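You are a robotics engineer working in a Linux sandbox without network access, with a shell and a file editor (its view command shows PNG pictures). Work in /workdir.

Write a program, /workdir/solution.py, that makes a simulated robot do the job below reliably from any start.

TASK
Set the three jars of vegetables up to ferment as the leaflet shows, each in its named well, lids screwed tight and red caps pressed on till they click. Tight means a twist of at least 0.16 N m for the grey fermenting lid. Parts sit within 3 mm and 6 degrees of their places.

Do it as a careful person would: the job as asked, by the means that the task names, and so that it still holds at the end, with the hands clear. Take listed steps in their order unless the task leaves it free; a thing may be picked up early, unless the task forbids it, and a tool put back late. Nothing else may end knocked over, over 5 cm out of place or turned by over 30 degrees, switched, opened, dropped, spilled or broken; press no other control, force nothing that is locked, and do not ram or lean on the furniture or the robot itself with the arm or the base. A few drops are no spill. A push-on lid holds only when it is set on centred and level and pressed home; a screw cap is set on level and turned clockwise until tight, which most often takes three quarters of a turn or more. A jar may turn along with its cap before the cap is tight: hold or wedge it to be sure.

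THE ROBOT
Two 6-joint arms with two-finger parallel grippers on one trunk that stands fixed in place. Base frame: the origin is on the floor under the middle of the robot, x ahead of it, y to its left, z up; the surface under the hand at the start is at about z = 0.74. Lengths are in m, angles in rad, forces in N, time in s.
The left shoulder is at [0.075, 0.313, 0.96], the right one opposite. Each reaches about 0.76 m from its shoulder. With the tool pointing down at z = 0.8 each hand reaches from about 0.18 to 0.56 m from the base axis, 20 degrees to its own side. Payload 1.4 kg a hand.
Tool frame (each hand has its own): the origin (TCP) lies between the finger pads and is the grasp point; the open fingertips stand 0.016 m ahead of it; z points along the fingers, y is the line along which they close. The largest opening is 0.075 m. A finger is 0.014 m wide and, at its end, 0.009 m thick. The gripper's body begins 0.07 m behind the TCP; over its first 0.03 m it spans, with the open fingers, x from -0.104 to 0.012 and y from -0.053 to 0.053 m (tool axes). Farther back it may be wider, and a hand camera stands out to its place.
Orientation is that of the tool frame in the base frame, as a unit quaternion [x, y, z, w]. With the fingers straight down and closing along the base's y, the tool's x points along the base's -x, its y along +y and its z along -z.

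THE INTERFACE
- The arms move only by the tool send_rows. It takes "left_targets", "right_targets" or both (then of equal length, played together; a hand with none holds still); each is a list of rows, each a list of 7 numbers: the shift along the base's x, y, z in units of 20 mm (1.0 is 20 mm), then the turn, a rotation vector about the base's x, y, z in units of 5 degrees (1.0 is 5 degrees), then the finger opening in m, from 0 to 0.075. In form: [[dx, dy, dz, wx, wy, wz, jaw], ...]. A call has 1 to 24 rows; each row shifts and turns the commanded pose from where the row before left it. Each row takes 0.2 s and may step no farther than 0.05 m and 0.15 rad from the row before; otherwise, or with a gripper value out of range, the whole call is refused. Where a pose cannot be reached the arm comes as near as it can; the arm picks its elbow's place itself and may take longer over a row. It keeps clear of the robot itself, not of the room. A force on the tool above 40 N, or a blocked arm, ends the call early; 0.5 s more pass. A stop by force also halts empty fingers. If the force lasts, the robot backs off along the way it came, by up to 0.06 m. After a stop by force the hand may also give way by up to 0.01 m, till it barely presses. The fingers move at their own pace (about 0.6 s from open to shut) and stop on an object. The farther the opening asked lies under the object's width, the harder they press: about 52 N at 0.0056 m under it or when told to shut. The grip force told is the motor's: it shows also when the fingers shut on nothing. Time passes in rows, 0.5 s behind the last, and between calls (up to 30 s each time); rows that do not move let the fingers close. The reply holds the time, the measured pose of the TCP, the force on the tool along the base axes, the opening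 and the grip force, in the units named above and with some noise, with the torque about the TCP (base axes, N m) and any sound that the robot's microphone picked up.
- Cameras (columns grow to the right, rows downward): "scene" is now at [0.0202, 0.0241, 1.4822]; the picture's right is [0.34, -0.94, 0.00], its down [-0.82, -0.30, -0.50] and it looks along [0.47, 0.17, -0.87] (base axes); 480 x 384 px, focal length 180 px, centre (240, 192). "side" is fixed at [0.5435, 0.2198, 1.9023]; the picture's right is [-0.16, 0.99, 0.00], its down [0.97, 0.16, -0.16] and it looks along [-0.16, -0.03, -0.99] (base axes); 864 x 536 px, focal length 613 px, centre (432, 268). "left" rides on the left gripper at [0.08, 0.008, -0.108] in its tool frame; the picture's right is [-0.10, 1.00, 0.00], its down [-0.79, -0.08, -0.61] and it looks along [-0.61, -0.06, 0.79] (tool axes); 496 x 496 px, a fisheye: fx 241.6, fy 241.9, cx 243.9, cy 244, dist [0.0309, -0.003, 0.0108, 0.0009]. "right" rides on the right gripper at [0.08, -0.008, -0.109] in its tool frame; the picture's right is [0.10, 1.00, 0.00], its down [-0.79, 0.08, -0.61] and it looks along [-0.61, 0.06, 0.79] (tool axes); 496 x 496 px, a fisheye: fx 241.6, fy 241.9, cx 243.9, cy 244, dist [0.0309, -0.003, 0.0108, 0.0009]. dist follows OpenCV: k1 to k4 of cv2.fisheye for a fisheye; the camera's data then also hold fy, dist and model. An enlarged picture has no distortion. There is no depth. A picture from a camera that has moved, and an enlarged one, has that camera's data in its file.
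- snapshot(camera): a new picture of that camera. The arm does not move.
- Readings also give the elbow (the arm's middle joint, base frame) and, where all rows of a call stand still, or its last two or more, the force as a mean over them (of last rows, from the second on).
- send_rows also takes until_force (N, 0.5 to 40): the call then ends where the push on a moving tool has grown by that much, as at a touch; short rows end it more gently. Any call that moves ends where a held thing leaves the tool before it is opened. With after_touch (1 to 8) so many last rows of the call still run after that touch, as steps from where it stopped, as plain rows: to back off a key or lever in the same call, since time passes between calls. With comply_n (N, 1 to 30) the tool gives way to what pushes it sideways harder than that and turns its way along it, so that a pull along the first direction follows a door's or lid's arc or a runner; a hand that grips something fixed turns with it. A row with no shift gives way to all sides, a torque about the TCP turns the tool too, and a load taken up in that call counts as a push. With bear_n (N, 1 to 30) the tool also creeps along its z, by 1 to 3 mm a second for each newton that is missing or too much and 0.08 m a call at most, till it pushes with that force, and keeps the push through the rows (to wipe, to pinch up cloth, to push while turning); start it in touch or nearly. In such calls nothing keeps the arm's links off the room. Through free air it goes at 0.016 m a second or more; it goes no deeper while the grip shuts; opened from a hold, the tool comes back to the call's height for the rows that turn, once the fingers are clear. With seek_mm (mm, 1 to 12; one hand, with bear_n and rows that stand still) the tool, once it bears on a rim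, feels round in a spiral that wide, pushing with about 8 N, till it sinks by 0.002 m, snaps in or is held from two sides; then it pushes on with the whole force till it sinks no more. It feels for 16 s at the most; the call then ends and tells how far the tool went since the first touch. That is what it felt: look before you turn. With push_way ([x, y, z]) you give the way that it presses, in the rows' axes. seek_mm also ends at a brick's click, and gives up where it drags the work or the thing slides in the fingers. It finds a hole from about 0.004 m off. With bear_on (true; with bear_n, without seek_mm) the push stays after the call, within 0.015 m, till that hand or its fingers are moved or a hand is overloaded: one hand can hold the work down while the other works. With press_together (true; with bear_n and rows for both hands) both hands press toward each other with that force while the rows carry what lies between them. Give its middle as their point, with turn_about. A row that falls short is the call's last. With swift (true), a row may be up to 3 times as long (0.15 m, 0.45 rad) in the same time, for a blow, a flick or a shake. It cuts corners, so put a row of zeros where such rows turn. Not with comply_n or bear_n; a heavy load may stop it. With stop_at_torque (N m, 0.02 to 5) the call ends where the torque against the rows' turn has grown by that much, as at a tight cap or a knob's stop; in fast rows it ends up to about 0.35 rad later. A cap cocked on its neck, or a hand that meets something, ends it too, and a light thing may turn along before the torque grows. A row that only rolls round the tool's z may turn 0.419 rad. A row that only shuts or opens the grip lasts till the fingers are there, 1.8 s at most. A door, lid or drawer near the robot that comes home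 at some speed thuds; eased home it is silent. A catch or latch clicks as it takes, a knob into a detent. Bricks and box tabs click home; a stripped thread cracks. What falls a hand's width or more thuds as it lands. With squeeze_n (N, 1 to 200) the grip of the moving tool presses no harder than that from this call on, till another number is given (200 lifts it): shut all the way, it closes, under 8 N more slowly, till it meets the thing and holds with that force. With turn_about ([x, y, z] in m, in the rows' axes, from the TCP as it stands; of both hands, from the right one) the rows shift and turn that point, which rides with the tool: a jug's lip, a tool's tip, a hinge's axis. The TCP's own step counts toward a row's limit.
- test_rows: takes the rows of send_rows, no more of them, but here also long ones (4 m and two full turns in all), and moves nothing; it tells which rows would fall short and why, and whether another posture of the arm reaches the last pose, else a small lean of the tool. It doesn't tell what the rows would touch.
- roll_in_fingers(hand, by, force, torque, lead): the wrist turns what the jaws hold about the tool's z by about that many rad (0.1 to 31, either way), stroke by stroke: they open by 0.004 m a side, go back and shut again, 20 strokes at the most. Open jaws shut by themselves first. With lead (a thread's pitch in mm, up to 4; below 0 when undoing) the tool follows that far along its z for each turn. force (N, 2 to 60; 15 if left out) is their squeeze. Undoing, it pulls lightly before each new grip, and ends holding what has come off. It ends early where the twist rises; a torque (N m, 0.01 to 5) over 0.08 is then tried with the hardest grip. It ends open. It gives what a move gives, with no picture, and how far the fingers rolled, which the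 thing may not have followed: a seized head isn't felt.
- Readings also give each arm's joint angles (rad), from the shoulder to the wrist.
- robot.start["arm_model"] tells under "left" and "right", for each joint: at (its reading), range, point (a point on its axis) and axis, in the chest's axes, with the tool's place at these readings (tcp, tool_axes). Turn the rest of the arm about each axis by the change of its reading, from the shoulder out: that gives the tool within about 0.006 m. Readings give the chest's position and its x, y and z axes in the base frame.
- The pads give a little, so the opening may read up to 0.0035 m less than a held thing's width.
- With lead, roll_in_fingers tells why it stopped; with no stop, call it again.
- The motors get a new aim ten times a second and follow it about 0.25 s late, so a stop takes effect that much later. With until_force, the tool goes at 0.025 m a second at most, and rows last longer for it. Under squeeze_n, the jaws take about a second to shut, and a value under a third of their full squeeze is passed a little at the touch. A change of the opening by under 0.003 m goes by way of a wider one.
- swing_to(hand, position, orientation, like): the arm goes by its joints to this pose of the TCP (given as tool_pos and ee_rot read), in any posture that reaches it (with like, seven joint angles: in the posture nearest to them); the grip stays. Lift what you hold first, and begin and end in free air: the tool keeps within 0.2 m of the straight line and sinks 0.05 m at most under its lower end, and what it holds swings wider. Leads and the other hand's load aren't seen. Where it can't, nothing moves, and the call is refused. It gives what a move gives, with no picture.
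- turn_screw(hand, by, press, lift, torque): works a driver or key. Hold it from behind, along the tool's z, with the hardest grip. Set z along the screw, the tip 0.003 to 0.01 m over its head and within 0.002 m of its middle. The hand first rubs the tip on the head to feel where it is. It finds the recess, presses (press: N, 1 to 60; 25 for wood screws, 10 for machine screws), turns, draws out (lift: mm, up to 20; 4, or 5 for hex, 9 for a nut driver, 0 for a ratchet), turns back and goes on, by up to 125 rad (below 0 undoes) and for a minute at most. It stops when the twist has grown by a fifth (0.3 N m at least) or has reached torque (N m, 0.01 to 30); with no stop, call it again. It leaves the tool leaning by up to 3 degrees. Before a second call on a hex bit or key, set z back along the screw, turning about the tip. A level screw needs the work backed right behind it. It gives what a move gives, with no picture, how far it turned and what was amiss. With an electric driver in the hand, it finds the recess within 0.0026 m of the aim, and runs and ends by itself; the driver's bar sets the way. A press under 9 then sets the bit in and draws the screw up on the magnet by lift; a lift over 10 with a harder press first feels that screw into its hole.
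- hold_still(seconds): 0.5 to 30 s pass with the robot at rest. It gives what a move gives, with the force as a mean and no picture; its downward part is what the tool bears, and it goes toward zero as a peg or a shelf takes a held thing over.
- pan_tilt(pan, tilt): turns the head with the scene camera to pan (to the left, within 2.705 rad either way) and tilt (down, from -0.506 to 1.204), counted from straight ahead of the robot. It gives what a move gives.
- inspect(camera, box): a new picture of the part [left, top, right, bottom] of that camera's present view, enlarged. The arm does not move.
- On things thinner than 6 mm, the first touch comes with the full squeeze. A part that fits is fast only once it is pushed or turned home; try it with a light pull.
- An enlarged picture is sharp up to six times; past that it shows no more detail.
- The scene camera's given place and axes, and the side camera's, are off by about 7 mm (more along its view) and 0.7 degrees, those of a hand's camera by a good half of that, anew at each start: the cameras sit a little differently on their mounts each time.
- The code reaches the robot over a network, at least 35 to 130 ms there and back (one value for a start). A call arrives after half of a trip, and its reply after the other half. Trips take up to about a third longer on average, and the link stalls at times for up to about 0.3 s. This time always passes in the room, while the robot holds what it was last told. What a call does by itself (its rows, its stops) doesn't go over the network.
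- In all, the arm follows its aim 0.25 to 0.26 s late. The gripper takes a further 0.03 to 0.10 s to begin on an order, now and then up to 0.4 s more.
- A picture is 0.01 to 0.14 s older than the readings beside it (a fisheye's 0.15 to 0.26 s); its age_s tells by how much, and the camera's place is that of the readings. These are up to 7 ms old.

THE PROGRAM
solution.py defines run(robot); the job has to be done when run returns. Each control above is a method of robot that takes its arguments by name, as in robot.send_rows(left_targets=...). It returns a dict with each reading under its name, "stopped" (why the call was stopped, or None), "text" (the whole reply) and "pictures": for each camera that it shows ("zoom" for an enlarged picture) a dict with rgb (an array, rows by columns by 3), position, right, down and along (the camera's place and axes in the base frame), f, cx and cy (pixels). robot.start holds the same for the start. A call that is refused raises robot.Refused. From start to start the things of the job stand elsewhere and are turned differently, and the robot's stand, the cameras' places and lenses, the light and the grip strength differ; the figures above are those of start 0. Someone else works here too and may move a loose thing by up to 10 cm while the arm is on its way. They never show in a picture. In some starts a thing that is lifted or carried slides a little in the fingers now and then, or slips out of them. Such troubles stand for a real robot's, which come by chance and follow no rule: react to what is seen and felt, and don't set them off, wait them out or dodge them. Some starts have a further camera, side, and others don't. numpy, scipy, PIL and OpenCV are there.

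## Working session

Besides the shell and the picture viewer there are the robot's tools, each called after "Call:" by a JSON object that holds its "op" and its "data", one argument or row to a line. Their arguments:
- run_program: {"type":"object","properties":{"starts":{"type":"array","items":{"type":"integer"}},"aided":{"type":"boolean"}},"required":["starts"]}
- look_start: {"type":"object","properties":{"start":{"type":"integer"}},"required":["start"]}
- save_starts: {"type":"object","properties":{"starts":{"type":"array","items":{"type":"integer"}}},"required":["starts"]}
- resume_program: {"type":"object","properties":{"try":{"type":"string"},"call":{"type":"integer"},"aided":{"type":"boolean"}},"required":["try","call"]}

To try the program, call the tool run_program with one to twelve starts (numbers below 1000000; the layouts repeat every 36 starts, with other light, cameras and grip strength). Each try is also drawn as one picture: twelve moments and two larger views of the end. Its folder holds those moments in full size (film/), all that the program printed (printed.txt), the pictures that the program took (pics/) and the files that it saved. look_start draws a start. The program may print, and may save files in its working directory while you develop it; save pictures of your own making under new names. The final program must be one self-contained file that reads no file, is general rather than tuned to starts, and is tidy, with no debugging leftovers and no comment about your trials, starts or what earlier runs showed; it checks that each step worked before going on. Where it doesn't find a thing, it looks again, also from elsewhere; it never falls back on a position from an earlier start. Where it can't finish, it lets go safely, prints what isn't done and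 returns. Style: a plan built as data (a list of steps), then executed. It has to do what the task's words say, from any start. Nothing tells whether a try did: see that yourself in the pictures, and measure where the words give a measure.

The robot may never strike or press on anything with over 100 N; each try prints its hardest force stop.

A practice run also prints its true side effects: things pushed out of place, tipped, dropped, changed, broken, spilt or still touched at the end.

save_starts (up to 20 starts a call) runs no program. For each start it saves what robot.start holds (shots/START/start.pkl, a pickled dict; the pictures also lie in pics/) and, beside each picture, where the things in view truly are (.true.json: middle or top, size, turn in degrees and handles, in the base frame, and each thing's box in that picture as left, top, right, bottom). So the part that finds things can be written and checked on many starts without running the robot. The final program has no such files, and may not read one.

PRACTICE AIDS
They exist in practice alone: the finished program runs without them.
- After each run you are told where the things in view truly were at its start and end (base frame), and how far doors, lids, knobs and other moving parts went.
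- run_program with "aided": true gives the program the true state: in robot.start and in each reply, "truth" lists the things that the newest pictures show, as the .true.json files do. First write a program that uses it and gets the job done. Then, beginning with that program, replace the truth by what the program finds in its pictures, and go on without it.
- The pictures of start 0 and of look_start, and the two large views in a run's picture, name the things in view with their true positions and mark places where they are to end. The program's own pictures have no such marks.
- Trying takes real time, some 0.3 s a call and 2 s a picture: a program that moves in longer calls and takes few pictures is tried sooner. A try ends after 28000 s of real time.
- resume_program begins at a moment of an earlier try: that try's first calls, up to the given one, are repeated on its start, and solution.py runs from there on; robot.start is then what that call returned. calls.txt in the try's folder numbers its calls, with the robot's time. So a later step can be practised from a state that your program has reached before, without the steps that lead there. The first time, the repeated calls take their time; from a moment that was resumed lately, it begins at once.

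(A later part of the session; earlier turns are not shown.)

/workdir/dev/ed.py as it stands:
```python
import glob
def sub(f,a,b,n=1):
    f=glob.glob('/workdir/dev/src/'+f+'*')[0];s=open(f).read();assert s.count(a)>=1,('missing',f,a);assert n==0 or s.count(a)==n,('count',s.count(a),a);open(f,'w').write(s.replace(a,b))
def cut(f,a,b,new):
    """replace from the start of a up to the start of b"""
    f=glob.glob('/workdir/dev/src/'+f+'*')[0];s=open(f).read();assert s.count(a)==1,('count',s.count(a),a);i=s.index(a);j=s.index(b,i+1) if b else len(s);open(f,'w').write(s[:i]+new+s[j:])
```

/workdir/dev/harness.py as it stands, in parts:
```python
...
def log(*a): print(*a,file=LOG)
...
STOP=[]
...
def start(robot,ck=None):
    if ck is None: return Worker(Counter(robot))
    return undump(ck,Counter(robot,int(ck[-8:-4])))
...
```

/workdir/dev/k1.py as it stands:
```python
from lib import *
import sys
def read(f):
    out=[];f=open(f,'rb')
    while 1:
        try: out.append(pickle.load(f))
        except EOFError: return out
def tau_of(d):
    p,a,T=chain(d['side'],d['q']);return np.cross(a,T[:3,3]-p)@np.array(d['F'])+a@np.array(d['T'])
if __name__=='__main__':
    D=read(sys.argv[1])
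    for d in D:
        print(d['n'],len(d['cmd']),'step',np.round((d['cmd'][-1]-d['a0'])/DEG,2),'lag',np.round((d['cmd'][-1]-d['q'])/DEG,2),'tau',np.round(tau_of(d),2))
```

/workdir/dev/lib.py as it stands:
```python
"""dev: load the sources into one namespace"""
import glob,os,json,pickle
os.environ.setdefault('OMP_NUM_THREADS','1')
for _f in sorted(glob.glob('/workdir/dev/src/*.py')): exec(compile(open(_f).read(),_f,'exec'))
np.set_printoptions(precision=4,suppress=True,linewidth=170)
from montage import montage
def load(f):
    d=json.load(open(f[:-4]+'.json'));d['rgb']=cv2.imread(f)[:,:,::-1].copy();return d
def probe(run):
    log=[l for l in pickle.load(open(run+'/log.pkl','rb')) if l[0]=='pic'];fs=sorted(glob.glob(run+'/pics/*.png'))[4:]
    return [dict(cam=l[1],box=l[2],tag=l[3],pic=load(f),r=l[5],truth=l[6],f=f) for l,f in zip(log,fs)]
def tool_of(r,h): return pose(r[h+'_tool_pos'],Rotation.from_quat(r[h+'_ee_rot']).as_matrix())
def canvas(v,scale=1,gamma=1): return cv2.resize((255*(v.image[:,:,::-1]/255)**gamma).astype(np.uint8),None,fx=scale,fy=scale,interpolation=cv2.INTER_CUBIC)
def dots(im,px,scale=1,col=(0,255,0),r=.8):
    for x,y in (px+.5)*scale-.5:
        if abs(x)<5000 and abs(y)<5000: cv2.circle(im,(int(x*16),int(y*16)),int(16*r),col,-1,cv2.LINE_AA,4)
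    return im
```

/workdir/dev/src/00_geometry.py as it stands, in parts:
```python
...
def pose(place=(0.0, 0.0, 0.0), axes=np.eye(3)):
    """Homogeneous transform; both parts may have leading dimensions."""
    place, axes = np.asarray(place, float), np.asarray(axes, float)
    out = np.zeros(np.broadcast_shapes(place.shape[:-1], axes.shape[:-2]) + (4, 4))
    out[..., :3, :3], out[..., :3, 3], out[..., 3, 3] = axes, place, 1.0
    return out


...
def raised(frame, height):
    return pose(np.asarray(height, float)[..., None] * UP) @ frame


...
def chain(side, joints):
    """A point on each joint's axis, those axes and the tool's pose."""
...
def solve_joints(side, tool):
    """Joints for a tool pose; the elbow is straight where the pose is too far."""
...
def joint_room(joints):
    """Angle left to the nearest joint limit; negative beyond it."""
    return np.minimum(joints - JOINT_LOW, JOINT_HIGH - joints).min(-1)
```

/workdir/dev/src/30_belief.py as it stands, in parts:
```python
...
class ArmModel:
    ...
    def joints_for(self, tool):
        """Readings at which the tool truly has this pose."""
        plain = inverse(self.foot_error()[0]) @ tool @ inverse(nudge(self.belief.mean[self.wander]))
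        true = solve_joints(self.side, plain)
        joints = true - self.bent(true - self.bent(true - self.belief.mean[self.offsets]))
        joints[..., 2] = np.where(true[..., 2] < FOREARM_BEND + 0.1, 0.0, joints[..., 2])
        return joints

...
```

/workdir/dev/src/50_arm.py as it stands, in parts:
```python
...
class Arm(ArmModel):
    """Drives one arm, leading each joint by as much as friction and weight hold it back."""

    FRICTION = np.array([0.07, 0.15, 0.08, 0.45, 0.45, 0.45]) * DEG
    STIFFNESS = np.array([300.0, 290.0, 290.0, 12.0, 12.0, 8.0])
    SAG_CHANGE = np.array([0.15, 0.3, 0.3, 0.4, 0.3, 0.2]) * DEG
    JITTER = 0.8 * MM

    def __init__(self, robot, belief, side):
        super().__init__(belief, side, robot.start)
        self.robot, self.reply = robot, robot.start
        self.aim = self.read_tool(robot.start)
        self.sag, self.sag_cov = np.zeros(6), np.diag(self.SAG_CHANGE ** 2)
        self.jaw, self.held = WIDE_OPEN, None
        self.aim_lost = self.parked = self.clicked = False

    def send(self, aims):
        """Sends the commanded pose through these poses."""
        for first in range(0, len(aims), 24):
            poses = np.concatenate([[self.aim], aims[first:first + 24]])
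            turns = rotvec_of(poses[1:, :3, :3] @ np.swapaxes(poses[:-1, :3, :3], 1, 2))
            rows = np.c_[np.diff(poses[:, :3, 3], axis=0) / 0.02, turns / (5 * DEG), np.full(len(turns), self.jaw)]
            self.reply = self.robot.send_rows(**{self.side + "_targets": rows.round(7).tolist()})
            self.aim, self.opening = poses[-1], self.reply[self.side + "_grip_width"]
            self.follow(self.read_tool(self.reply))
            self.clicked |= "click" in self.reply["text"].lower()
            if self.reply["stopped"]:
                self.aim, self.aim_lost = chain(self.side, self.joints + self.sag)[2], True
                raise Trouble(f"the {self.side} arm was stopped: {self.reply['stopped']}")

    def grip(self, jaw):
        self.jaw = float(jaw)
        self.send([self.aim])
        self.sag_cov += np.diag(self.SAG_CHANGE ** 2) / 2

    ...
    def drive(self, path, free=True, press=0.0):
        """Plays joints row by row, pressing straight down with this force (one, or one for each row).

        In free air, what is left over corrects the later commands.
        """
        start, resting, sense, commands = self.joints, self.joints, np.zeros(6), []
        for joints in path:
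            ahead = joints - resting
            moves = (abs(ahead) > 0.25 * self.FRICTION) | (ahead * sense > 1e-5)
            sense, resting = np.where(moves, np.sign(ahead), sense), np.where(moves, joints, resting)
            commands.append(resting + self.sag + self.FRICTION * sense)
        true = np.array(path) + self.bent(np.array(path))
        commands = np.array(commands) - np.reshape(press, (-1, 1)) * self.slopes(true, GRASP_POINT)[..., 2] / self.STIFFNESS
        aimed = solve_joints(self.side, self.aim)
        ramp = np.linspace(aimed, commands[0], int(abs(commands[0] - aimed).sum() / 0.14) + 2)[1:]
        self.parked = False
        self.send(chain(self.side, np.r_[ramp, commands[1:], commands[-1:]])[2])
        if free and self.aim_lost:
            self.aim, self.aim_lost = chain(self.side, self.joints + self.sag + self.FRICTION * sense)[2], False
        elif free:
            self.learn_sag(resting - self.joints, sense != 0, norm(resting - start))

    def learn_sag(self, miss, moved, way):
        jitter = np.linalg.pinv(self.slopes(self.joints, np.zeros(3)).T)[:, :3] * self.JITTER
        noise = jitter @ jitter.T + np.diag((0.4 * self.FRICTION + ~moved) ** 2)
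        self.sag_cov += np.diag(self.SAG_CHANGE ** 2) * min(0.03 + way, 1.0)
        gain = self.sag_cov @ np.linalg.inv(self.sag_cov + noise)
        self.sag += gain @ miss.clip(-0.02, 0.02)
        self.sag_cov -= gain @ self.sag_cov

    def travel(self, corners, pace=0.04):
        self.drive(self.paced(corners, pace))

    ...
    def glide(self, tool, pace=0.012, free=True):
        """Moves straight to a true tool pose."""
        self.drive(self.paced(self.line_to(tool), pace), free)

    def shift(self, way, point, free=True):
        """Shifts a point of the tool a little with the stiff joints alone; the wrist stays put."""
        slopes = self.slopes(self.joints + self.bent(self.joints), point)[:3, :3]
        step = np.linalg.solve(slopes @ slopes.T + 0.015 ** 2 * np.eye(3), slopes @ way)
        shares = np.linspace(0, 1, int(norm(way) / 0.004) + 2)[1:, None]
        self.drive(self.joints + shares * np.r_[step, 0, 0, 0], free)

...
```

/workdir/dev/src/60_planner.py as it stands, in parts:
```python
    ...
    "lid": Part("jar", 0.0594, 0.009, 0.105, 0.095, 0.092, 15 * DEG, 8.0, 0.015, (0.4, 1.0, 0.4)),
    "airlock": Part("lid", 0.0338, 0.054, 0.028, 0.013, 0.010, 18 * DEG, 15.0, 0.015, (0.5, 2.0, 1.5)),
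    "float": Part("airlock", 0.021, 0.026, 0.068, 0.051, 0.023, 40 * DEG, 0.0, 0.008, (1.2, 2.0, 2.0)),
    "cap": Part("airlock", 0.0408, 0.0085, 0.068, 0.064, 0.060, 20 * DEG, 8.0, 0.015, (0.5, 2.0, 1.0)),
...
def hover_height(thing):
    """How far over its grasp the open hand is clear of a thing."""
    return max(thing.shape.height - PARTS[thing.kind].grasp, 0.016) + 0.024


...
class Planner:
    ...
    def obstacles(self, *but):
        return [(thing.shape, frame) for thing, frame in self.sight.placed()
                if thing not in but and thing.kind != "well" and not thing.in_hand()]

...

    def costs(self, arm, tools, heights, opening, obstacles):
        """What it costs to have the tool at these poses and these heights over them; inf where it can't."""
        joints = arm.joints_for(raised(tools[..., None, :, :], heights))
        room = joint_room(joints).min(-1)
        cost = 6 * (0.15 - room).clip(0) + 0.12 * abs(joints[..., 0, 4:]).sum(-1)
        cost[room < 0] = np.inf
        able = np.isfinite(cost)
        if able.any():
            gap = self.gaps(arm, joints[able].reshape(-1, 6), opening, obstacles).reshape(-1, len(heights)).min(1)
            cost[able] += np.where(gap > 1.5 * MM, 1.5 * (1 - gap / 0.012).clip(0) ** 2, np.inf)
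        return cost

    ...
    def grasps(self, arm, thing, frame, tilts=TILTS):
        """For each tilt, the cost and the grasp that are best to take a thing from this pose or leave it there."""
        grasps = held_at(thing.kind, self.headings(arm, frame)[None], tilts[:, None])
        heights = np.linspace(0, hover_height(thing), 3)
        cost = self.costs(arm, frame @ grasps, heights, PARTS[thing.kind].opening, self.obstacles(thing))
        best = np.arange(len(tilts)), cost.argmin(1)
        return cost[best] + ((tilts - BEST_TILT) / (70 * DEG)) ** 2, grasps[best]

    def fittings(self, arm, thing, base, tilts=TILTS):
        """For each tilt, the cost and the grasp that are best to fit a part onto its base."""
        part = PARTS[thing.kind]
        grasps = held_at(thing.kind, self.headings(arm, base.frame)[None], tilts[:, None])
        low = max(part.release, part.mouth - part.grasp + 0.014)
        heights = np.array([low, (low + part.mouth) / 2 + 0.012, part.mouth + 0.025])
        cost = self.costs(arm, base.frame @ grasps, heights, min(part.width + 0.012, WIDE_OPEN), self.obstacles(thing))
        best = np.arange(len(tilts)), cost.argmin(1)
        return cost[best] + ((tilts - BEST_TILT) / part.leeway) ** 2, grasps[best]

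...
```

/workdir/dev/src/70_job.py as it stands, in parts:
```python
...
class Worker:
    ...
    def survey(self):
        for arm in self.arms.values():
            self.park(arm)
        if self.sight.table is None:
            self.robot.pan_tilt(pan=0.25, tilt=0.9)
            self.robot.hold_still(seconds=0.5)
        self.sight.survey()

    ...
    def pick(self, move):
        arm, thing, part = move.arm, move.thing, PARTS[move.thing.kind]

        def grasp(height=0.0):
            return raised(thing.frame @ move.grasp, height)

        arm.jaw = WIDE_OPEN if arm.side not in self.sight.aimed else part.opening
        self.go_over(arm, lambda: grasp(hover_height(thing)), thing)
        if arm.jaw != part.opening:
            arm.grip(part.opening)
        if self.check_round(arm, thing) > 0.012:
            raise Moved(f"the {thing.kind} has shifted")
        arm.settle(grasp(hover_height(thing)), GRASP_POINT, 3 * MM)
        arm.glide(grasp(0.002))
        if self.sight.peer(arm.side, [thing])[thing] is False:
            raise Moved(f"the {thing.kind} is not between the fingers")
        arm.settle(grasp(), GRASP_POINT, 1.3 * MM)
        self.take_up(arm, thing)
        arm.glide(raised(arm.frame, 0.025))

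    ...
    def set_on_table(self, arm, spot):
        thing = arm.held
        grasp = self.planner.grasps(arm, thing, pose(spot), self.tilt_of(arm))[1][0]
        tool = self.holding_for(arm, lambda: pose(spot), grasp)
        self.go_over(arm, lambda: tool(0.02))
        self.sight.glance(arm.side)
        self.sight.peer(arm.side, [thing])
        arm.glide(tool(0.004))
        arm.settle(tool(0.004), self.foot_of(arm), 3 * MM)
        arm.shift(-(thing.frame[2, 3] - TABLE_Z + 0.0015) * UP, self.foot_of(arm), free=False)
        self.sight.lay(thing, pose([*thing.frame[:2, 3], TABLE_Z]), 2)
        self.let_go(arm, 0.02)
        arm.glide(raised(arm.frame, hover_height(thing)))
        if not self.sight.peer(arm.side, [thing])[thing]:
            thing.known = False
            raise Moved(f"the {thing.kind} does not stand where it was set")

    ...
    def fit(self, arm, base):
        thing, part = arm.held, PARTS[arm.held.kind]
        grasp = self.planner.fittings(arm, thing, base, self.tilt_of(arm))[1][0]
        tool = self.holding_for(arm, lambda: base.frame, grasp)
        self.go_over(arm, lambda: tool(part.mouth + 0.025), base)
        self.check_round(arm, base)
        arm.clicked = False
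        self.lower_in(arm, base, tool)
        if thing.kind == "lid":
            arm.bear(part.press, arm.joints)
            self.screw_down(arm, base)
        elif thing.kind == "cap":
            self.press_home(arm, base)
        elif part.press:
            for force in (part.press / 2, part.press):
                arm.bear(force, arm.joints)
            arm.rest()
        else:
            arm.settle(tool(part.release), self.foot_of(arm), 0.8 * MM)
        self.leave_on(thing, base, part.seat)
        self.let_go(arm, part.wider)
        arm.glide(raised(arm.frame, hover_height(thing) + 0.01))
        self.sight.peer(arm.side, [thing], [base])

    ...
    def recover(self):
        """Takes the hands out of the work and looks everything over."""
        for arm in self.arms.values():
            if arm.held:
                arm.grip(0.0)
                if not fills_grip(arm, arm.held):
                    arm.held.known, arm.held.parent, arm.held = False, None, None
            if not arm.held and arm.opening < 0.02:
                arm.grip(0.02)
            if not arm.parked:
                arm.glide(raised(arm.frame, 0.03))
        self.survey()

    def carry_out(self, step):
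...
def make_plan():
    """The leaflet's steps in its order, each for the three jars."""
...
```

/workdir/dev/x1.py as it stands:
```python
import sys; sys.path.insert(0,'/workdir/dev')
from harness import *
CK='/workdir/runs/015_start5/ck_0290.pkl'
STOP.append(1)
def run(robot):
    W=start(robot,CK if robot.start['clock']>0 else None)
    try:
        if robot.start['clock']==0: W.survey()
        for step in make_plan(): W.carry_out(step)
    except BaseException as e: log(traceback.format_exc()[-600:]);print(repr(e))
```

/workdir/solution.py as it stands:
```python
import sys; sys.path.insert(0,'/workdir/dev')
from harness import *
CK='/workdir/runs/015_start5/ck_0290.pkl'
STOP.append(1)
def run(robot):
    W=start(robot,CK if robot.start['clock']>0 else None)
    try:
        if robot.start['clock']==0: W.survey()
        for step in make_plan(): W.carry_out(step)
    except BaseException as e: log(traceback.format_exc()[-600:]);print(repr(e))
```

View /workdir/start0/pics/000_side.png

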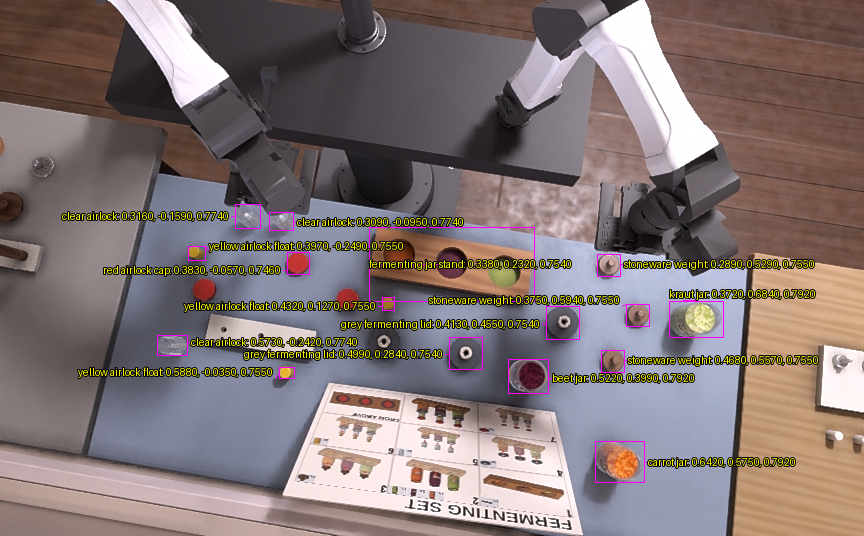

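```bash
cd /workdir; tail -50 runs/016_start5/log.txt | cut -c1-200; cat dev/p1.py dev/rec.py dev/v1.py dev/truth.py| head -120; ls runs/016_start5 | head -30; du -sh runs; df -h /workdir | tail -1; nproc; free -g
```

```text
  drv 539 r n1 at[508.3 -270.3 776.8] miss[-0.9 -0.3 0.4] F[-2.8 0.0 0.5] Tz 0.01 w 40.8  
  grip 540 (0.0,) -> 19.7 f 54.0 moved[0.1 0.2 0.2]
  drv 541 r n5 at[507.3 -269.8 799.0] miss[-1.1 0.4 -3.0] F[-0.3 -0.2 -0.9] Tz 0.02 w 19.7  
  drv 543 r n26 at[357.8 90.5 986.7] miss[1.2 1.5 2.1] F[-1.9 -4.5 -1.8] Tz -0.05 w 19.4  
  look 544 flo:0.97 lid:0.75 flo:0.45 lid:0.59 cap:0.85 wel:0.80 flo:MISS lid:0.45 wel:0.64 sta:0.82 cap:0.93 air:0.82 air:0.71 air:0.85 
  look 545 air:0.93[-0.2 0.3 0.4] flo:0.86[-0.1 0.3 0.2]  air-true[-1.2 -1.7 0.2] lean 0.3/0 flo*-true[-1.4 -0.6 -0.2] lean 0.9/0
  drv 546 r n7 at[358.5 90.3 968.1] miss[1.9 1.1 3.9] F[0.1 -0.8 -1.2] Tz 0.03 w 19.4  
  look 547 air:0.92[0.9 -0.0 0.9] flo:0.88[-0.1 -0.0 0.2]  air-true[-1.2 -1.7 0.3] lean 0.2/0 flo*-true[-1.8 -1.3 0.5] lean 1.1/0
  drv 548 r n2 at[357.2 90.9 965.9] miss[0.8 1.6 1.8] F[0.7 0.0 -0.3] Tz -0.01 w 19.4  
  drv 549 r n1 at[357.8 89.7 965.1] miss[1.4 0.4 0.9] F[1.1 1.5 1.6] Tz -0.01 w 19.4  
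  drv 550 r n1 at[355.5 89.0 962.2] miss[-0.9 -0.3 -2.0] F[1.8 1.6 0.1] Tz 0.01 w 19.4  
  drv 551 r n3 at[358.4 91.5 957.7] miss[1.5 1.8 3.4] F[-0.4 -0.2 0.2] Tz -0.01 w 19.4 p0  foot 920.7 true 363 95 937 104 1
  drv 552 r n3 at[357.0 91.0 963.4] miss[0.4 1.5 -0.8] F[0.8 1.9 -0.6] Tz 0.01 w 19.4  
  look 553 air:0.94[-0.9 0.8 1.2] flo:0.92[-0.0 0.1 0.1]  air-true[-1.2 -1.6 0.3] lean 0.2/0 flo*-true[-1.3 -0.9 -0.1] lean 0.4/2
  drv 554 r n1 at[358.5 91.8 968.4] miss[2.0 2.3 4.1] F[-3.2 -4.5 -2.2] Tz 0.01 w 19.4  
  drv 555 r n2 at[357.6 90.2 965.1] miss[0.9 0.5 0.8] F[2.3 4.6 0.5] Tz -0.03 w 19.4  
  drv 556 r n3 at[359.1 92.5 957.3] miss[1.8 2.3 3.0] F[-0.9 -2.4 -0.2] Tz 0.03 w 19.4 p0  foot 920.4 true 364 96 936 104 3
  drv 557 r n4 at[357.0 90.6 964.5] miss[0.3 0.8 0.2] F[2.2 2.7 0.0] Tz 0.01 w 19.4  
  look 558 air:0.91[-0.7 0.5 0.3] flo:0.93[0.0 0.1 -0.0]  air-true[-1.2 -1.6 0.4] lean 0.1/0 flo*-true[-1.7 -1.2 0.6] lean 0.2/2
  drv 559 r n1 at[357.7 92.4 967.8] miss[1.0 2.5 3.6] F[0.1 -1.1 -1.2] Tz 0.00 w 19.4  
  drv 560 r n2 at[357.4 89.9 965.7] miss[0.6 0.0 1.4] F[1.9 3.1 1.1] Tz 0.01 w 19.4  
  drv 561 r n3 at[357.4 91.7 957.4] miss[0.0 1.4 3.1] F[0.3 -0.1 0.4] Tz -0.04 w 19.4 p0  foot 920.5 true 361 95 937 104 3
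  drv 562 r n3 at[360.0 91.7 963.5] miss[3.3 1.9 -0.8] F[0.4 -0.5 -0.9] Tz -0.04 w 19.4  
  look 563 air:0.92[1.5 -1.0 0.1] flo:0.92[0.0 0.0 0.0]  air-true[-1.2 -1.6 0.4] lean 0.1/0 flo*-true[-1.3 -0.9 0.8] lean 0.6/2
  drv 564 r n2 at[355.7 90.4 965.2] miss[-1.0 0.5 1.0] F[2.6 3.5 0.2] Tz 0.01 w 19.4  
  drv 565 r n1 at[356.8 89.6 963.5] miss[0.0 -0.3 -0.8] F[3.3 2.6 1.0] Tz 0.00 w 19.4  
  drv 566 r n3 at[358.9 92.4 958.9] miss[1.5 2.0 4.6] F[-1.1 -1.6 -0.3] Tz 0.01 w 19.4 p0  foot 922.0 true 363 96 938 104 3
  drv 567 r n3 at[357.1 91.5 965.0] miss[0.3 1.6 0.8] F[3.3 4.0 0.7] Tz -0.01 w 19.4  
  look 568 air:0.92[-0.7 0.8 0.4] flo:0.93[-0.1 -0.1 0.1]  air-true[-1.2 -1.6 0.4] lean 0.1/0 flo*-true[-1.4 -1.7 0.1] lean 0.5/2
  drv 569 r n1 at[355.2 89.0 964.9] miss[-1.5 -1.1 0.7] F[3.4 3.7 1.5] Tz 0.02 w 19.4  
  drv 570 r n1 at[357.2 90.4 967.6] miss[0.5 0.4 3.4] F[-3.1 -3.6 -0.8] Tz 0.03 w 19.4  
  drv 571 r n1 at[358.0 91.9 965.0] miss[1.2 1.9 0.8] F[-2.5 -2.9 -2.6] Tz 0.02 w 19.4  
  drv 572 r n3 at[358.1 90.5 956.4] miss[0.8 0.0 2.1] F[-0.5 -0.4 0.3] Tz 0.05 w 19.4 p0  foot 919.6 true 362 94 935 104 3
  drv 573 r n15 at[356.4 89.9 943.0] miss[-0.4 -0.1 -0.3] F[2.7 4.4 0.9] Tz 0.02 w 19.4 p0  foot 906.2 true 361 93 921 104 3
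  grip 574 (0.029,) -> 28.7 f 0.0 moved[0.5 0.4 0.2]
TROUBLE Trouble('the right arm does not reach') at ['advance', 'fit', 'glide', 'line_to']
     ~^^^^^^^^^^^^^^
  File "/workdir/dev/harness.py", line 88, in _
    return old(s,step)
  File "/workdir/dev/src/70_job.py", line 290, in carry_out
    self.advance(step)
    ~~~~~~~~~~~~^^^^^^
  File "/workdir/dev/harness.py", line 36, in <lambda>
    old=getattr(cls,name);setattr(cls,name,lambda s,*a,**k:f(old,s,*a,**k))
                                                           ~^^^^^^^^^^^^^^
  File "/workdir/dev/harness.py", line 95, in _
    if STOP and not isinstance(e,Moved): raise KeyboardInterrupt
                                         ^^^^^^^^^^^^^^^^^^^^^^^
KeyboardInterrupt

# offline planner test on truth layouts (missing 2 lids, 1 cap); rack/leaflet guessed
from c2 import *
import sys,time
from rec import Replay
r=Replay('../runs/011_start5/rec.pkl');W=Worker(r);W.sight.survey()
for a in W.arms.values(): a.joints=W.park_joints(a)
S=W.sight;S.aimed={'left','right'}
for step in make_plan():
    st=W.stacks[step.vegetable];part=PARTS[step.kind];base=S.one('well',step.vegetable) if part.onto=='well' else st[part.onto]
    while step.kind not in st:
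        t0=time.time();m=W.planner.best_move([t for t in S.all(step.kind) if t.parent is None and t.colour in(step.kind,step.vegetable)],base);t1=time.time();a=m.arm;t=m.thing
        tool=t.frame@m.grasp;g=a.joints_for(raised(tool,hover_height(t)));rt=W.planner.route(a,g);a.joints=a.joints_for(tool);p0=t.middle;W.take_up(a,t);a.joints=a.joints_for(raised(tool,.025));tl=W.tilt_of(a)
        if m.spot is None: c,gr=W.planner.fittings(a,t,base,tl);f=W.holding_for(a,lambda:base.frame,gr[0]);g2=a.joints_for(f(part.mouth+.025))
        else: c,gr=W.planner.grasps(a,t,pose(m.spot),tl);f=W.holding_for(a,lambda:pose(m.spot),gr[0]);g2=a.joints_for(f(.02))
        rt2=W.planner.route(a,g2);n=len(a.paced(rt2,.04));a.joints=g2;a.held=None
        print(step.kind,step.vegetable,a.side,p0[:2].round(2),'cost %.2f tilt %.0f'%(m.cost,tl[0]/DEG),m.spot,(g[4:]/DEG).round(),(g2[4:]/DEG).round(),'z',chain(a.side,np.array(rt2))[2][:,2,3].round(2),n,'t %.1f %.1f'%(t1-t0,time.time()-t1))
        if m.spot is None: t.put(base,pose([0,0,part.seat]),np.zeros(6),np.zeros(6));st[step.kind]=t
        else: S.lay(t,pose(m.spot),2)
import pickle,cv2,numpy as np
class Recorder:
    def __init__(s,robot): s.robot=robot;s.start=robot.start;s.Refused=robot.Refused;s.log=[]
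    def __getattr__(s,n):
        def f(**k):
            r=getattr(s.robot,n)(**k);s.log.append((n,k,r));return r
        return f
    def save(s,f='rec.pkl'): pickle.dump((dict(s.start),[(n,k,dict(r)) for n,k,r in s.log]),open(f,'wb'))
class Replay:
    def __init__(s,f): s.start,s.log=pickle.load(open(f,'rb'));s.i=0
    def __getattr__(s,n):
        def f(**k):
            m,_,r=s.log[s.i];s.i+=1;assert m==n,(m,n);return r
        return f
from lib import *
from rec import Replay
import sys,time
from truth import truth
def overlay(S,look,scale=1,only=None):
    im=canvas(look.view,scale);im[cv2.resize(look.view.open,None,fx=scale,fy=scale)<128]//=2;P=S.placed()
    for t,F in P:
        if only and t not in only: continue
        r=S.visible_outline(look,t.shape,F,[e for e in P if e[0] is not t])[0]
        if len(r): dots(im,look.view.project(look.local(carry(F,r[:,:3]))),scale,r=.6)
    return im
if __name__=='__main__':
    r=Replay(sys.argv[1]+'/rec.pkl');B=Belief();S=Sight(r,B,{h:ArmModel(B,h,r.start) for h in ARM_FOOT});L=[];take=S.take
    S.take=lambda *a:(L.append(take(*a)),L[-1])[1]
    fit=S.fit
    def f2(l,t,F,*a):
        r=fit(l,t,F,*a)
        if t.kind=="airlock" and not t.known and r.share>.55: print(L.index(l),(F@[0,0,.034,1])[:3],round(lean(F),1),round(r.share,2))
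        return r
    S.fit=f2
    import cProfile,pstats;pr=cProfile.Profile();pr.runcall(S.survey);pstats.Stats(pr).sort_stats('cumtime').print_stats(8)
    print(S.table)
    for t in truth(int(sys.argv[1].split('start')[-1])):
        k=t['name'].split()[-1];c=min(S.all(k),key=lambda x:norm(x.middle-t['centre']));print(k,((c.middle-t['centre'])*1e3).round(1),end='; ')
    montage([overlay(S,l) for l in L],'m.png',4)
import json,glob
def truth(i):
    out={}
    for f in glob.glob(f'/workdir/shots/{i}/pics/*.true.json'):
        for t in json.load(open(f))['things']:
            out[(t['name'],tuple(t['centre']))]=t
    return [out[k] for k in sorted(out)]
if __name__=='__main__':
    import collections, numpy as np
    D=collections.defaultdict(list)
    for i in range(18):
        T=truth(i)
        print(i,len(T),[ (t['centre'],t['yaw']) for t in T if 'stand' in t['name']],[(t['name'],t['centre'],t['tilt'],t['size']) for t in T if t['tilt']>1])
        for t in T: D[t['name']].append(t['centre']+t['size'])
    for k,v in D.items():
        v=np.array(v);print(k,len(v),v.min(0),v.max(0))
calls.txt
ck_0290.pkl
ck_0293.pkl
ck_0346.pkl
ck_0372.pkl
ck_0425.pkl
ck_0446.pkl
ck_0478.pkl
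ck_0505.pkl
ck_0531.pkl
data.pkl
film
film.png
log.txt
ov
pics
printed.txt
solution.py
354M	runs
/dev/vda        252G  1.8G   80G   3% /
2
               total        used        free      shared  buff/cache   available
Mem:               3           0           3           0           0           3
Swap:              0           0           0
```

```bash
cd /workdir/dev; cat k3.py | head -60
python - <<'E'
from ed import *
sub('50',"FRICTION = np.array([0.07, 0.15, 0.08, 0.45, 0.45, 0.45]) * DEG","FRICTION = np.array([0.07, 0.25, 0.1, 0.45, 0.45, 0.45]) * DEG")
sub('50',"    SAG_CHANGE = np.array([0.15, 0.3, 0.3, 0.4, 0.3, 0.2]) * DEG\n","    SAG_CHANGE = np.r_[np.array([0.08, 0.15, 0.15, 0.3, 0.25, 0.2]) * DEG, [0.7 * MM] * 3]\n")
sub('50',"self.sag, self.sag_cov = np.zeros(6), np.diag(self.SAG_CHANGE ** 2)","self.sag, self.sag_cov = np.zeros(9), 4 * np.diag(self.SAG_CHANGE ** 2)")
sub('50',"self.aim, self.aim_lost = chain(self.side, self.joints + self.sag)[2], True","self.aim, self.aim_lost = self.aim_for(self.joints), True")
sub('50',"    def grip(self, jaw):",'''    def aim_for(self, joints):
        """The pose to command for these joints: they sag, and the tool as a whole stays a little off."""
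        return pose(self.sag[6:]) @ chain(self.side, joints + self.sag[:6])[2]

    def grip(self, jaw):''')
sub('50',"commands.append(resting + self.sag + self.FRICTION * sense)","commands.append(resting + self.FRICTION * sense)")
sub('50',"aimed = solve_joints(self.side, self.aim)\n","aimed = solve_joints(self.side, pose(-self.sag[6:]) @ self.aim) - self.sag[:6]\n")
sub('50',"self.send(chain(self.side, np.r_[ramp, commands[1:], commands[-1:]])[2])","self.send(self.aim_for(np.r_[ramp, commands[1:], commands[-1:]]))")
sub('50',"chain(self.side, self.joints + self.sag + self.FRICTION * sense)[2], False","self.aim_for(self.joints + self.FRICTION * sense), False")
cut('50',"    def learn_sag(","    def travel(",'''    def learn_sag(self, miss, moved, way):
        per_shift = np.linalg.pinv(self.slopes(self.joints, np.zeros(3)).T)[:, :3]
        slopes = np.c_[np.eye(6), per_shift]
        noise = per_shift @ per_shift.T * self.JITTER ** 2 + np.diag((0.4 * self.FRICTION + ~moved) ** 2)
        self.sag_cov += np.diag(self.SAG_CHANGE ** 2) * min(0.03 + way, 1.0)
        gain = self.sag_cov @ slopes.T @ np.linalg.inv(slopes @ self.sag_cov @ slopes.T + noise)
        self.sag += gain @ miss.clip(-0.03, 0.03)
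        self.sag_cov -= gain @ slopes @ self.sag_cov

''')
sub('50',"    def shift(self, way",'''    def rise(self, height):
        """Lifts the hand straight up, as far as it reaches."""
        tools = raised(self.frame, np.linspace(height, 0, 8, endpoint=False))
        able = joint_room(self.joints_for(tools)) > -0.03
        if able.any():
            self.glide(tools[able.argmax()])

    def shift(self, way''')
sub('70',"arm.glide(raised(arm.frame, 0.025))","arm.rise(0.025)")
sub('70',"arm.glide(raised(arm.frame, hover_height(thing)))","arm.rise(hover_height(thing))")
sub('70',"arm.glide(raised(arm.frame, hover_height(thing) + 0.01))","arm.rise(hover_height(thing) + 0.01)")
sub('70',"arm.glide(raised(arm.frame, 0.03))","arm.rise(0.03)")
sub('60',"0.028, 0.013, 0.010, 18 * DEG","0.028, 0.015, 0.013, 18 * DEG")
sub('60',"0.068, 0.051, 0.023, 40 * DEG","0.068, 0.049, 0.025, 40 * DEG")
sub('60',"def costs(self, arm, tools, heights, opening, obstacles):","def costs(self, arm, tools, heights, opening, obstacles, fold=0.0):")
sub('60','''over them; inf where it can't."""''','''over them; inf where it can't.

        An arm whose elbow folds by less than fold is unsteady.
        """''')
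sub('60',"        cost[room < 0] = np.inf\n","        cost += 10 * (fold + FOREARM_BEND - joints[..., 0, 2]).clip(0) ** 2\n        cost[room < 0] = np.inf\n")
sub('60',"PARTS[thing.kind].opening, self.obstacles(thing))","PARTS[thing.kind].opening, self.obstacles(thing), 0.65)")
sub('60',"min(part.width + 0.012, WIDE_OPEN), self.obstacles(thing))","min(part.width + 0.012, WIDE_OPEN), self.obstacles(thing), 1.0)")
E
cat > k4.py <<'E'
# replay the sag filter offline: prediction error of the tool position for different settings
from lib import *
import sys
D=[]
for r in ['012','015','016']:
    f=open(f'../runs/{r}_start5/data.pkl','rb')
    while True:
        try: D.append(pickle.load(f))
        except EOFError: break
print(len(D))
E
python k4.py
```

```text
from k1 import *
D=[d for r in sys.argv[1:] for d in read(f'../runs/{r}/data.pkl')]
rows={'left':[],'right':[]}
for d in D:
    if abs(np.array(d['F'])[2])>3.5 or d['held']=='lid' or d['stop']: continue
    c=np.r_[[d['a0']],d['cmd']];mv=d['q']-d['q0']
    # direction of the last part of the motion
    sense=np.zeros(6)
    for j in range(6):
        back=c[-1,j]-c[::-1,j];k=np.nonzero(abs(back)>(.5 if j<3 else 1.2)*DEG)[0]
        if len(k): sense[j]=np.sign(back[k[0]])
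    p,a,T=chain(d['side'],d['q']);mass=(T@[-.04,0,-.1,1])[:3];lev=(a*np.cross(UP,mass-p)).sum(-1)
    rows[d['side']].append(np.r_[(d['cmd'][-1]-d['q'])/DEG,sense,lev,d['q']/DEG,len(c)])
for side,R in rows.items():
    R=np.array(R)
    if not len(R): continue
    for j in range(6):
        for name,m in(('fold>60',R[:,20]>74),('fold30-60',(R[:,20]>44)&(R[:,20]<=74)),('fold<30',R[:,20]<=44)):
            m=m&(R[:,6+j]!=0)
            if m.sum()<6 or (j>3 and name!='fold>60'): continue
            A=np.c_[np.ones(m.sum()),R[m,6+j]];c=np.linalg.lstsq(A,R[m,j],rcond=None)[0]
            print(side,j,name,m.sum(),'sag %.2f fric %.2f resid %.2f lever %.2f'%(*c,(A@c-R[m,j]).std(),R[m,12+j].mean()))Traceback (most recent call last):
  File "/workdir/dev/k4.py", line 6, in <module>
    f=open(f'../runs/{r}_start5/data.pkl','rb')
FileNotFoundError: [Errno 2] No such file or directory: '../runs/012_start5/data.pkl'
```

```bash
cd /workdir/dev; cat > x1.py <<'E'
import sys; sys.path.insert(0,'/workdir/dev')
from harness import *
CK='/workdir/runs/016_start5/ck_0531.pkl'
STOP.append(1)
def run(robot):
    W=start(robot,CK if robot.start['clock']>0 else None)
    for a in W.arms.values():
        if len(a.sag)==6: a.sag=np.r_[a.sag,0,0,0];a.sag_cov=4*np.diag(a.SAG_CHANGE**2)
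    try:
        if robot.start['clock']==0: W.survey()
        for step in make_plan(): W.carry_out(step)
    except BaseException as e: log(traceback.format_exc()[-600:]);print(repr(e))
E
cp x1.py ../solution.py
```

```text
(no output)
```

Call:
{"op": "resume_program", "data": {
  "try": "016_start5",
  "call": 531,
  "aided": true
}}

```text
start 5: the program ran to its end; ended at 1048 s after 63 calls; force stops 0; side effects: ferment bell0 on the floor; ferment cap0 is still touched; picture: runs/017_start5/film.png
truly, at the start (base frame, m): fermenting jar stand middle [0.359, 0.192, 0.754], turned -89.0 degrees; kraut jar middle [0.3, 0.587, 0.792], turned 154.0 degrees; stoneware weight middle [0.293, 0.463, 0.755], turned 65.0 degrees; clear airlock middle [0.395, -0.081, 0.757], turned -98.0 degrees; yellow airlock float middle [0.388, -0.121, 0.755], turned 95.0 degrees; beet jar middle [0.53, 0.641, 0.792], turned 72.0 degrees; stoneware weight middle [0.371, 0.685, 0.755], turned -158.0 degrees; clear airlock middle [0.407, -0.272, 0.774], turned 39.0 degrees; yellow airlock float middle [0.248, -0.121, 0.755], turned 175.0 degrees; carrot jar middle [0.412, 0.533, 0.792], turned 104.0 degrees; stoneware weight middle [0.292, 0.388, 0.755], turned -153.0 degrees; clear airlock middle [0.311, -0.171, 0.774], turned -158.0 degrees; yellow airlock float middle [0.517, -0.267, 0.755], turned 55.0 degrees; grey fermenting lid middle [0.413, 0.41, 0.754], turned -54.0 degrees; red airlock cap middle [0.262, 0.056, 0.746], turned -11.0 degrees; grey fermenting lid middle [0.479, 0.192, 0.754], turned 34.0 degrees
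truly, at the end (base frame, m): fermenting jar stand middle [0.359, 0.192, 0.754], turned -89.0 degrees; kraut jar middle [0.357, 0.29, 0.802], turned 34.0 degrees; stoneware weight middle [0.36, 0.193, 0.837], turned -52.0 degrees; clear airlock middle [0.361, 0.094, 0.889], turned -80.0 degrees; yellow airlock float middle [0.684, -0.077, 0.011], turned 38.0 degrees; beet jar middle [0.36, 0.192, 0.802], turned -37.0 degrees; stoneware weight middle [0.36, 0.094, 0.837], turned 74.0 degrees; clear airlock middle [0.418, 0.338, 0.772], turned 38.0 degrees; yellow airlock float middle [0.357, 0.29, 0.885], turned -120.0 degrees; carrot jar middle [0.36, 0.093, 0.802], turned 0.0 degrees; clear airlock middle [0.462, 0.309, 0.757], turned -91.0 degrees; yellow airlock float middle [0.359, 0.095, 0.895], turned 93.0 degrees; grey fermenting lid middle [0.357, 0.29, 0.856], turned -132.0 degrees; red airlock cap middle [0.357, 0.291, 0.954], turned 38.0 degrees; grey fermenting lid middle [0.36, 0.093, 0.856], turned -99.0 degrees; red airlock cap middle [0.615, -0.093, 0.746], turned -157.0 degrees
cap for the kraut: the airlock is not where it was
cap for the kraut: the airlock is not where it was
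cap for the kraut: the airlock is not where it was
cap for the kraut: the airlock is not where it was
cap for the kraut: the airlock is not where it was
cap for the kraut: the airlock is not where it was
cap for the kraut: the airlock is not where it was
cap for the kraut: the airlock is not where it was
Trouble('it failed again and again')
```

```bash
cd /workdir; head -60 runs/017_start5/log.txt | cut -c1-220
```

```text
STEP float for the carrot call 531 cpu 1 wall 719
PICK float right at[513.0 -269.9 755.1] cost 0.38 tilt 30 spot None
  drv 532 l n18 at[104.7 619.3 1019.3] miss[1.2 -1.7 2.1] F[-0.8 -1.9 -2.3] Tz -0.03 w 28.6  
  drv 534 r n28 at[504.8 -267.9 812.8] miss[-2.7 2.4 -2.9] F[-1.1 -0.5 1.3] Tz 0.02 w 40.8  
  look 535 flo:0.97 cap:0.86 
  look 536 flo:0.92[-0.9 -0.0 0.7]  flo-true[-4.0 -2.8 0.1] lean 0.0/0
  drv 537 r n1 at[506.8 -270.4 816.2] miss[-0.7 -0.2 0.6] F[1.5 0.6 -0.9] Tz 0.01 w 40.8  
  drv 538 r n7 at[507.1 -270.1 778.1] miss[-0.4 -0.0 0.5] F[1.0 0.5 0.9] Tz 0.02 w 40.8  
  look 539 flo:0.94[0.9 -0.3 -0.4]  flo-true[-3.9 -2.9 0.1] lean 0.0/0
  drv 540 r n1 at[506.7 -271.7 775.8] miss[-1.0 -1.5 0.1] F[-2.5 0.2 1.9] Tz -0.03 w 40.8  
  drv 541 r n1 at[506.9 -269.7 775.2] miss[-0.8 0.5 -0.5] F[-2.5 0.8 1.3] Tz -0.02 w 40.8  
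  grip 542 (0.0,) -> 19.4 f 54.0 moved[1.9 0.2 0.3]
  drv 543 r n5 at[509.9 -269.1 800.8] miss[1.1 0.5 0.4] F[-0.5 0.4 -1.5] Tz 0.02 w 19.4  
  drv 545 r n25 at[356.5 90.2 982.4] miss[-0.5 0.8 -0.7] F[2.2 2.9 1.2] Tz 0.01 w 19.4  
  look 546 flo:0.97 lid:0.75 flo:MISS lid:0.80 wel:0.72 flo:0.97[1.0 -0.5 -8.8] wel:0.61 sta:0.74 lid:0.94 air:0.78 air:MISS air:MISS 
  look 547 air:0.91[-0.4 -0.6 0.6] flo:0.94[0.0 0.2 -0.1]  air-true[-1.0 -0.9 0.0] lean 0.2/0 flo*-true[-0.8 -0.6 0.1] lean 1.5/1
  drv 548 r n8 at[356.3 87.4 961.5] miss[0.7 -0.5 -0.1] F[2.4 3.1 1.1] Tz 0.00 w 19.4  
  look 549 air:0.91[0.6 -1.2 0.7] flo:0.90[0.3 0.4 -0.3]  air-true[-1.0 -0.9 0.1] lean 0.1/0 flo*-true[-0.3 -0.5 -0.4] lean 0.5/1
  drv 550 r n3 at[355.8 87.2 950.2] miss[-0.2 -1.0 -1.7] F[-1.8 -3.8 -0.9] Tz 0.01 w 19.4 p0  foot 915.4 true 360 92 932 104 1
  drv 551 r n9 at[358.3 87.9 941.1] miss[2.7 0.4 2.3] F[0.1 1.7 1.6] Tz -0.05 w 19.4 p0  foot 906.5 true 363 93 922 104 2
  drv 552 r n1 at[357.1 88.3 940.4] miss[1.6 0.8 1.8] F[1.3 1.1 4.7] Tz -0.02 w 19.4  
  drv 553 r n1 at[356.7 88.6 940.9] miss[1.4 1.1 2.3] F[0.8 0.7 1.7] Tz -0.01 w 19.4  
  drv 554 r n1 at[357.2 89.1 940.6] miss[1.9 1.7 2.0] F[0.1 0.4 4.1] Tz -0.00 w 19.4  
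  grip 555 (0.029,) -> 28.6 f 0.0 moved[0.2 0.3 0.3]
  drv 556 r n9 at[359.6 89.1 989.9] miss[2.2 -0.1 -1.2] F[-1.3 -2.1 -1.2] Tz -0.03 w 28.6  
  look 557 air:0.90[0.4 -0.5 0.7] flo:0.51[-1.9 1.2 1.3]  air-true[-1.9 -2.0 0.1] lean 0.1/0 flo-true[-1.8 -2.0 0.8] lean 1.5/0
STEP cap for the kraut call 557 cpu 7 wall 813
PICK cap left at[259.8 55.7 745.9] cost 0.04 tilt 15 spot None
  drv 559 r n29 at[92.8 -617.7 1019.1] miss[-0.1 3.1 0.4] F[0.3 -1.6 0.4] Tz -0.02 w 28.6  
  drv 561 l n38 at[255.3 61.4 797.7] miss[-2.9 3.2 -1.3] F[-0.4 0.0 1.5] Tz -0.01 w 60.5  
  look 562 lid:0.86 cap:0.98 wel:0.96 wel:0.65 
  look 563 cap:0.98[-0.1 0.5 0.3]  cap-true[-2.2 -0.3 -0.1] lean 0.1/0
  drv 564 l n2 at[258.0 59.3 798.3] miss[-0.3 1.1 -0.8] F[-2.2 1.0 1.5] Tz 0.01 w 60.5  
  drv 565 l n7 at[258.5 58.6 760.7] miss[0.1 0.4 -0.3] F[-0.1 0.4 0.9] Tz -0.00 w 60.5  
  look 566 cap:0.94[-0.3 -0.2 -0.1]  cap-true[-2.2 -0.3 -0.1] lean 0.1/0
  drv 567 l n1 at[257.1 58.3 759.3] miss[-1.2 0.3 0.3] F[-1.2 2.2 1.4] Tz -0.01 w 60.5  
  grip 568 (0.0,) -> 39.3 f 53.2 moved[1.0 -0.9 0.2]
  drv 569 l n6 at[258.0 57.0 785.0] miss[-0.0 -0.5 0.5] F[0.9 0.3 -1.2] Tz -0.00 w 39.3  
  drv 571 l n25 at[354.7 289.7 966.0] miss[0.8 0.2 -1.8] F[-2.1 -0.7 -1.3] Tz 0.03 w 39.3  
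  look 572 cap:0.94 flo:0.98 lid:0.92 flo:MISS lid:0.84 flo:MISS wel:0.85 lid:0.74 wel:0.90 sta:0.83 wel:0.81 air:MISS air:MISS air:0.67 
  look 573 air:MISS cap:0.90[0.4 -0.1 -0.2]  cap*-true[0.0 -1.0 0.9] lean 0.2/0
TROUBLE Moved('the airlock is not where it was') at ['advance', 'fit', 'check_round']
STEP cap for the kraut call 573 cpu 13 wall 884
  drv 574 l n2 at[352.9 289.8 967.7] miss[0.5 0.0 1.3] F[-0.5 -0.2 -0.4] Tz -0.01 w 39.3  
  look 575 cap:0.91 flo:0.96 lid:0.92 flo:MISS lid:0.87 flo:MISS wel:0.88 lid:0.67 wel:0.81 sta:0.81 wel:0.71 air:MISS air:MISS air:0.67 
  look 576 air:MISS cap:0.89[0.1 -0.0 -0.0]  cap*-true[-0.1 -1.6 0.7] lean 0.3/0
TROUBLE Moved('the airlock is not where it was') at ['advance', 'fit', 'check_round']
STEP cap for the kraut call 576 cpu 16 wall 895
  drv 577 l n2 at[353.0 289.1 967.0] miss[0.6 -0.6 0.6] F[0.6 -0.2 1.5] Tz -0.01 w 39.3  
  look 578 cap:0.91 flo:0.94 lid:0.88 flo:MISS lid:0.81 flo:MISS wel:0.85 lid:0.66 wel:0.87 sta:0.83 wel:0.78 air:MISS air:MISS air:0.72 
  look 579 air:MISS cap:0.89[0.0 -0.0 -0.0]  cap*-true[-0.1 -1.8 0.9] lean 0.1/0
TROUBLE Moved('the airlock is not where it was') at ['advance', 'fit', 'check_round']
STEP cap for the kraut call 579 cpu 19 wall 909
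  drv 580 l n2 at[353.5 289.0 967.5] miss[1.0 -0.6 1.0] F[-0.9 0.2 -1.6] Tz -0.00 w 39.3  
  look 581 cap:0.93 flo:0.98 lid:0.90 flo:MISS lid:0.86 flo:MISS wel:0.85 lid:0.63 wel:0.90 sta:0.80 wel:0.71 air:MISS air:MISS air:0.73 
  look 582 air:MISS cap:0.91[0.1 -0.0 -0.0]  cap*-true[0.4 -1.9 1.5] lean 0.2/0
TROUBLE Moved('the airlock is not where it was') at ['advance', 'fit', 'check_round']
STEP cap for the kraut call 582 cpu 22 wall 922
  drv 583 l n2 at[353.8 288.8 967.8] miss[1.3 -0.9 1.3] F[0.2 0.1 -0.4] Tz -0.02 w 39.3  
  look 584 cap:0.94 flo:0.93 lid:0.90 flo:MISS lid:0.86 flo:MISS wel:0.91 lid:0.66 wel:0.81 sta:0.79 wel:0.75 air:MISS air:MISS air:0.79 
```

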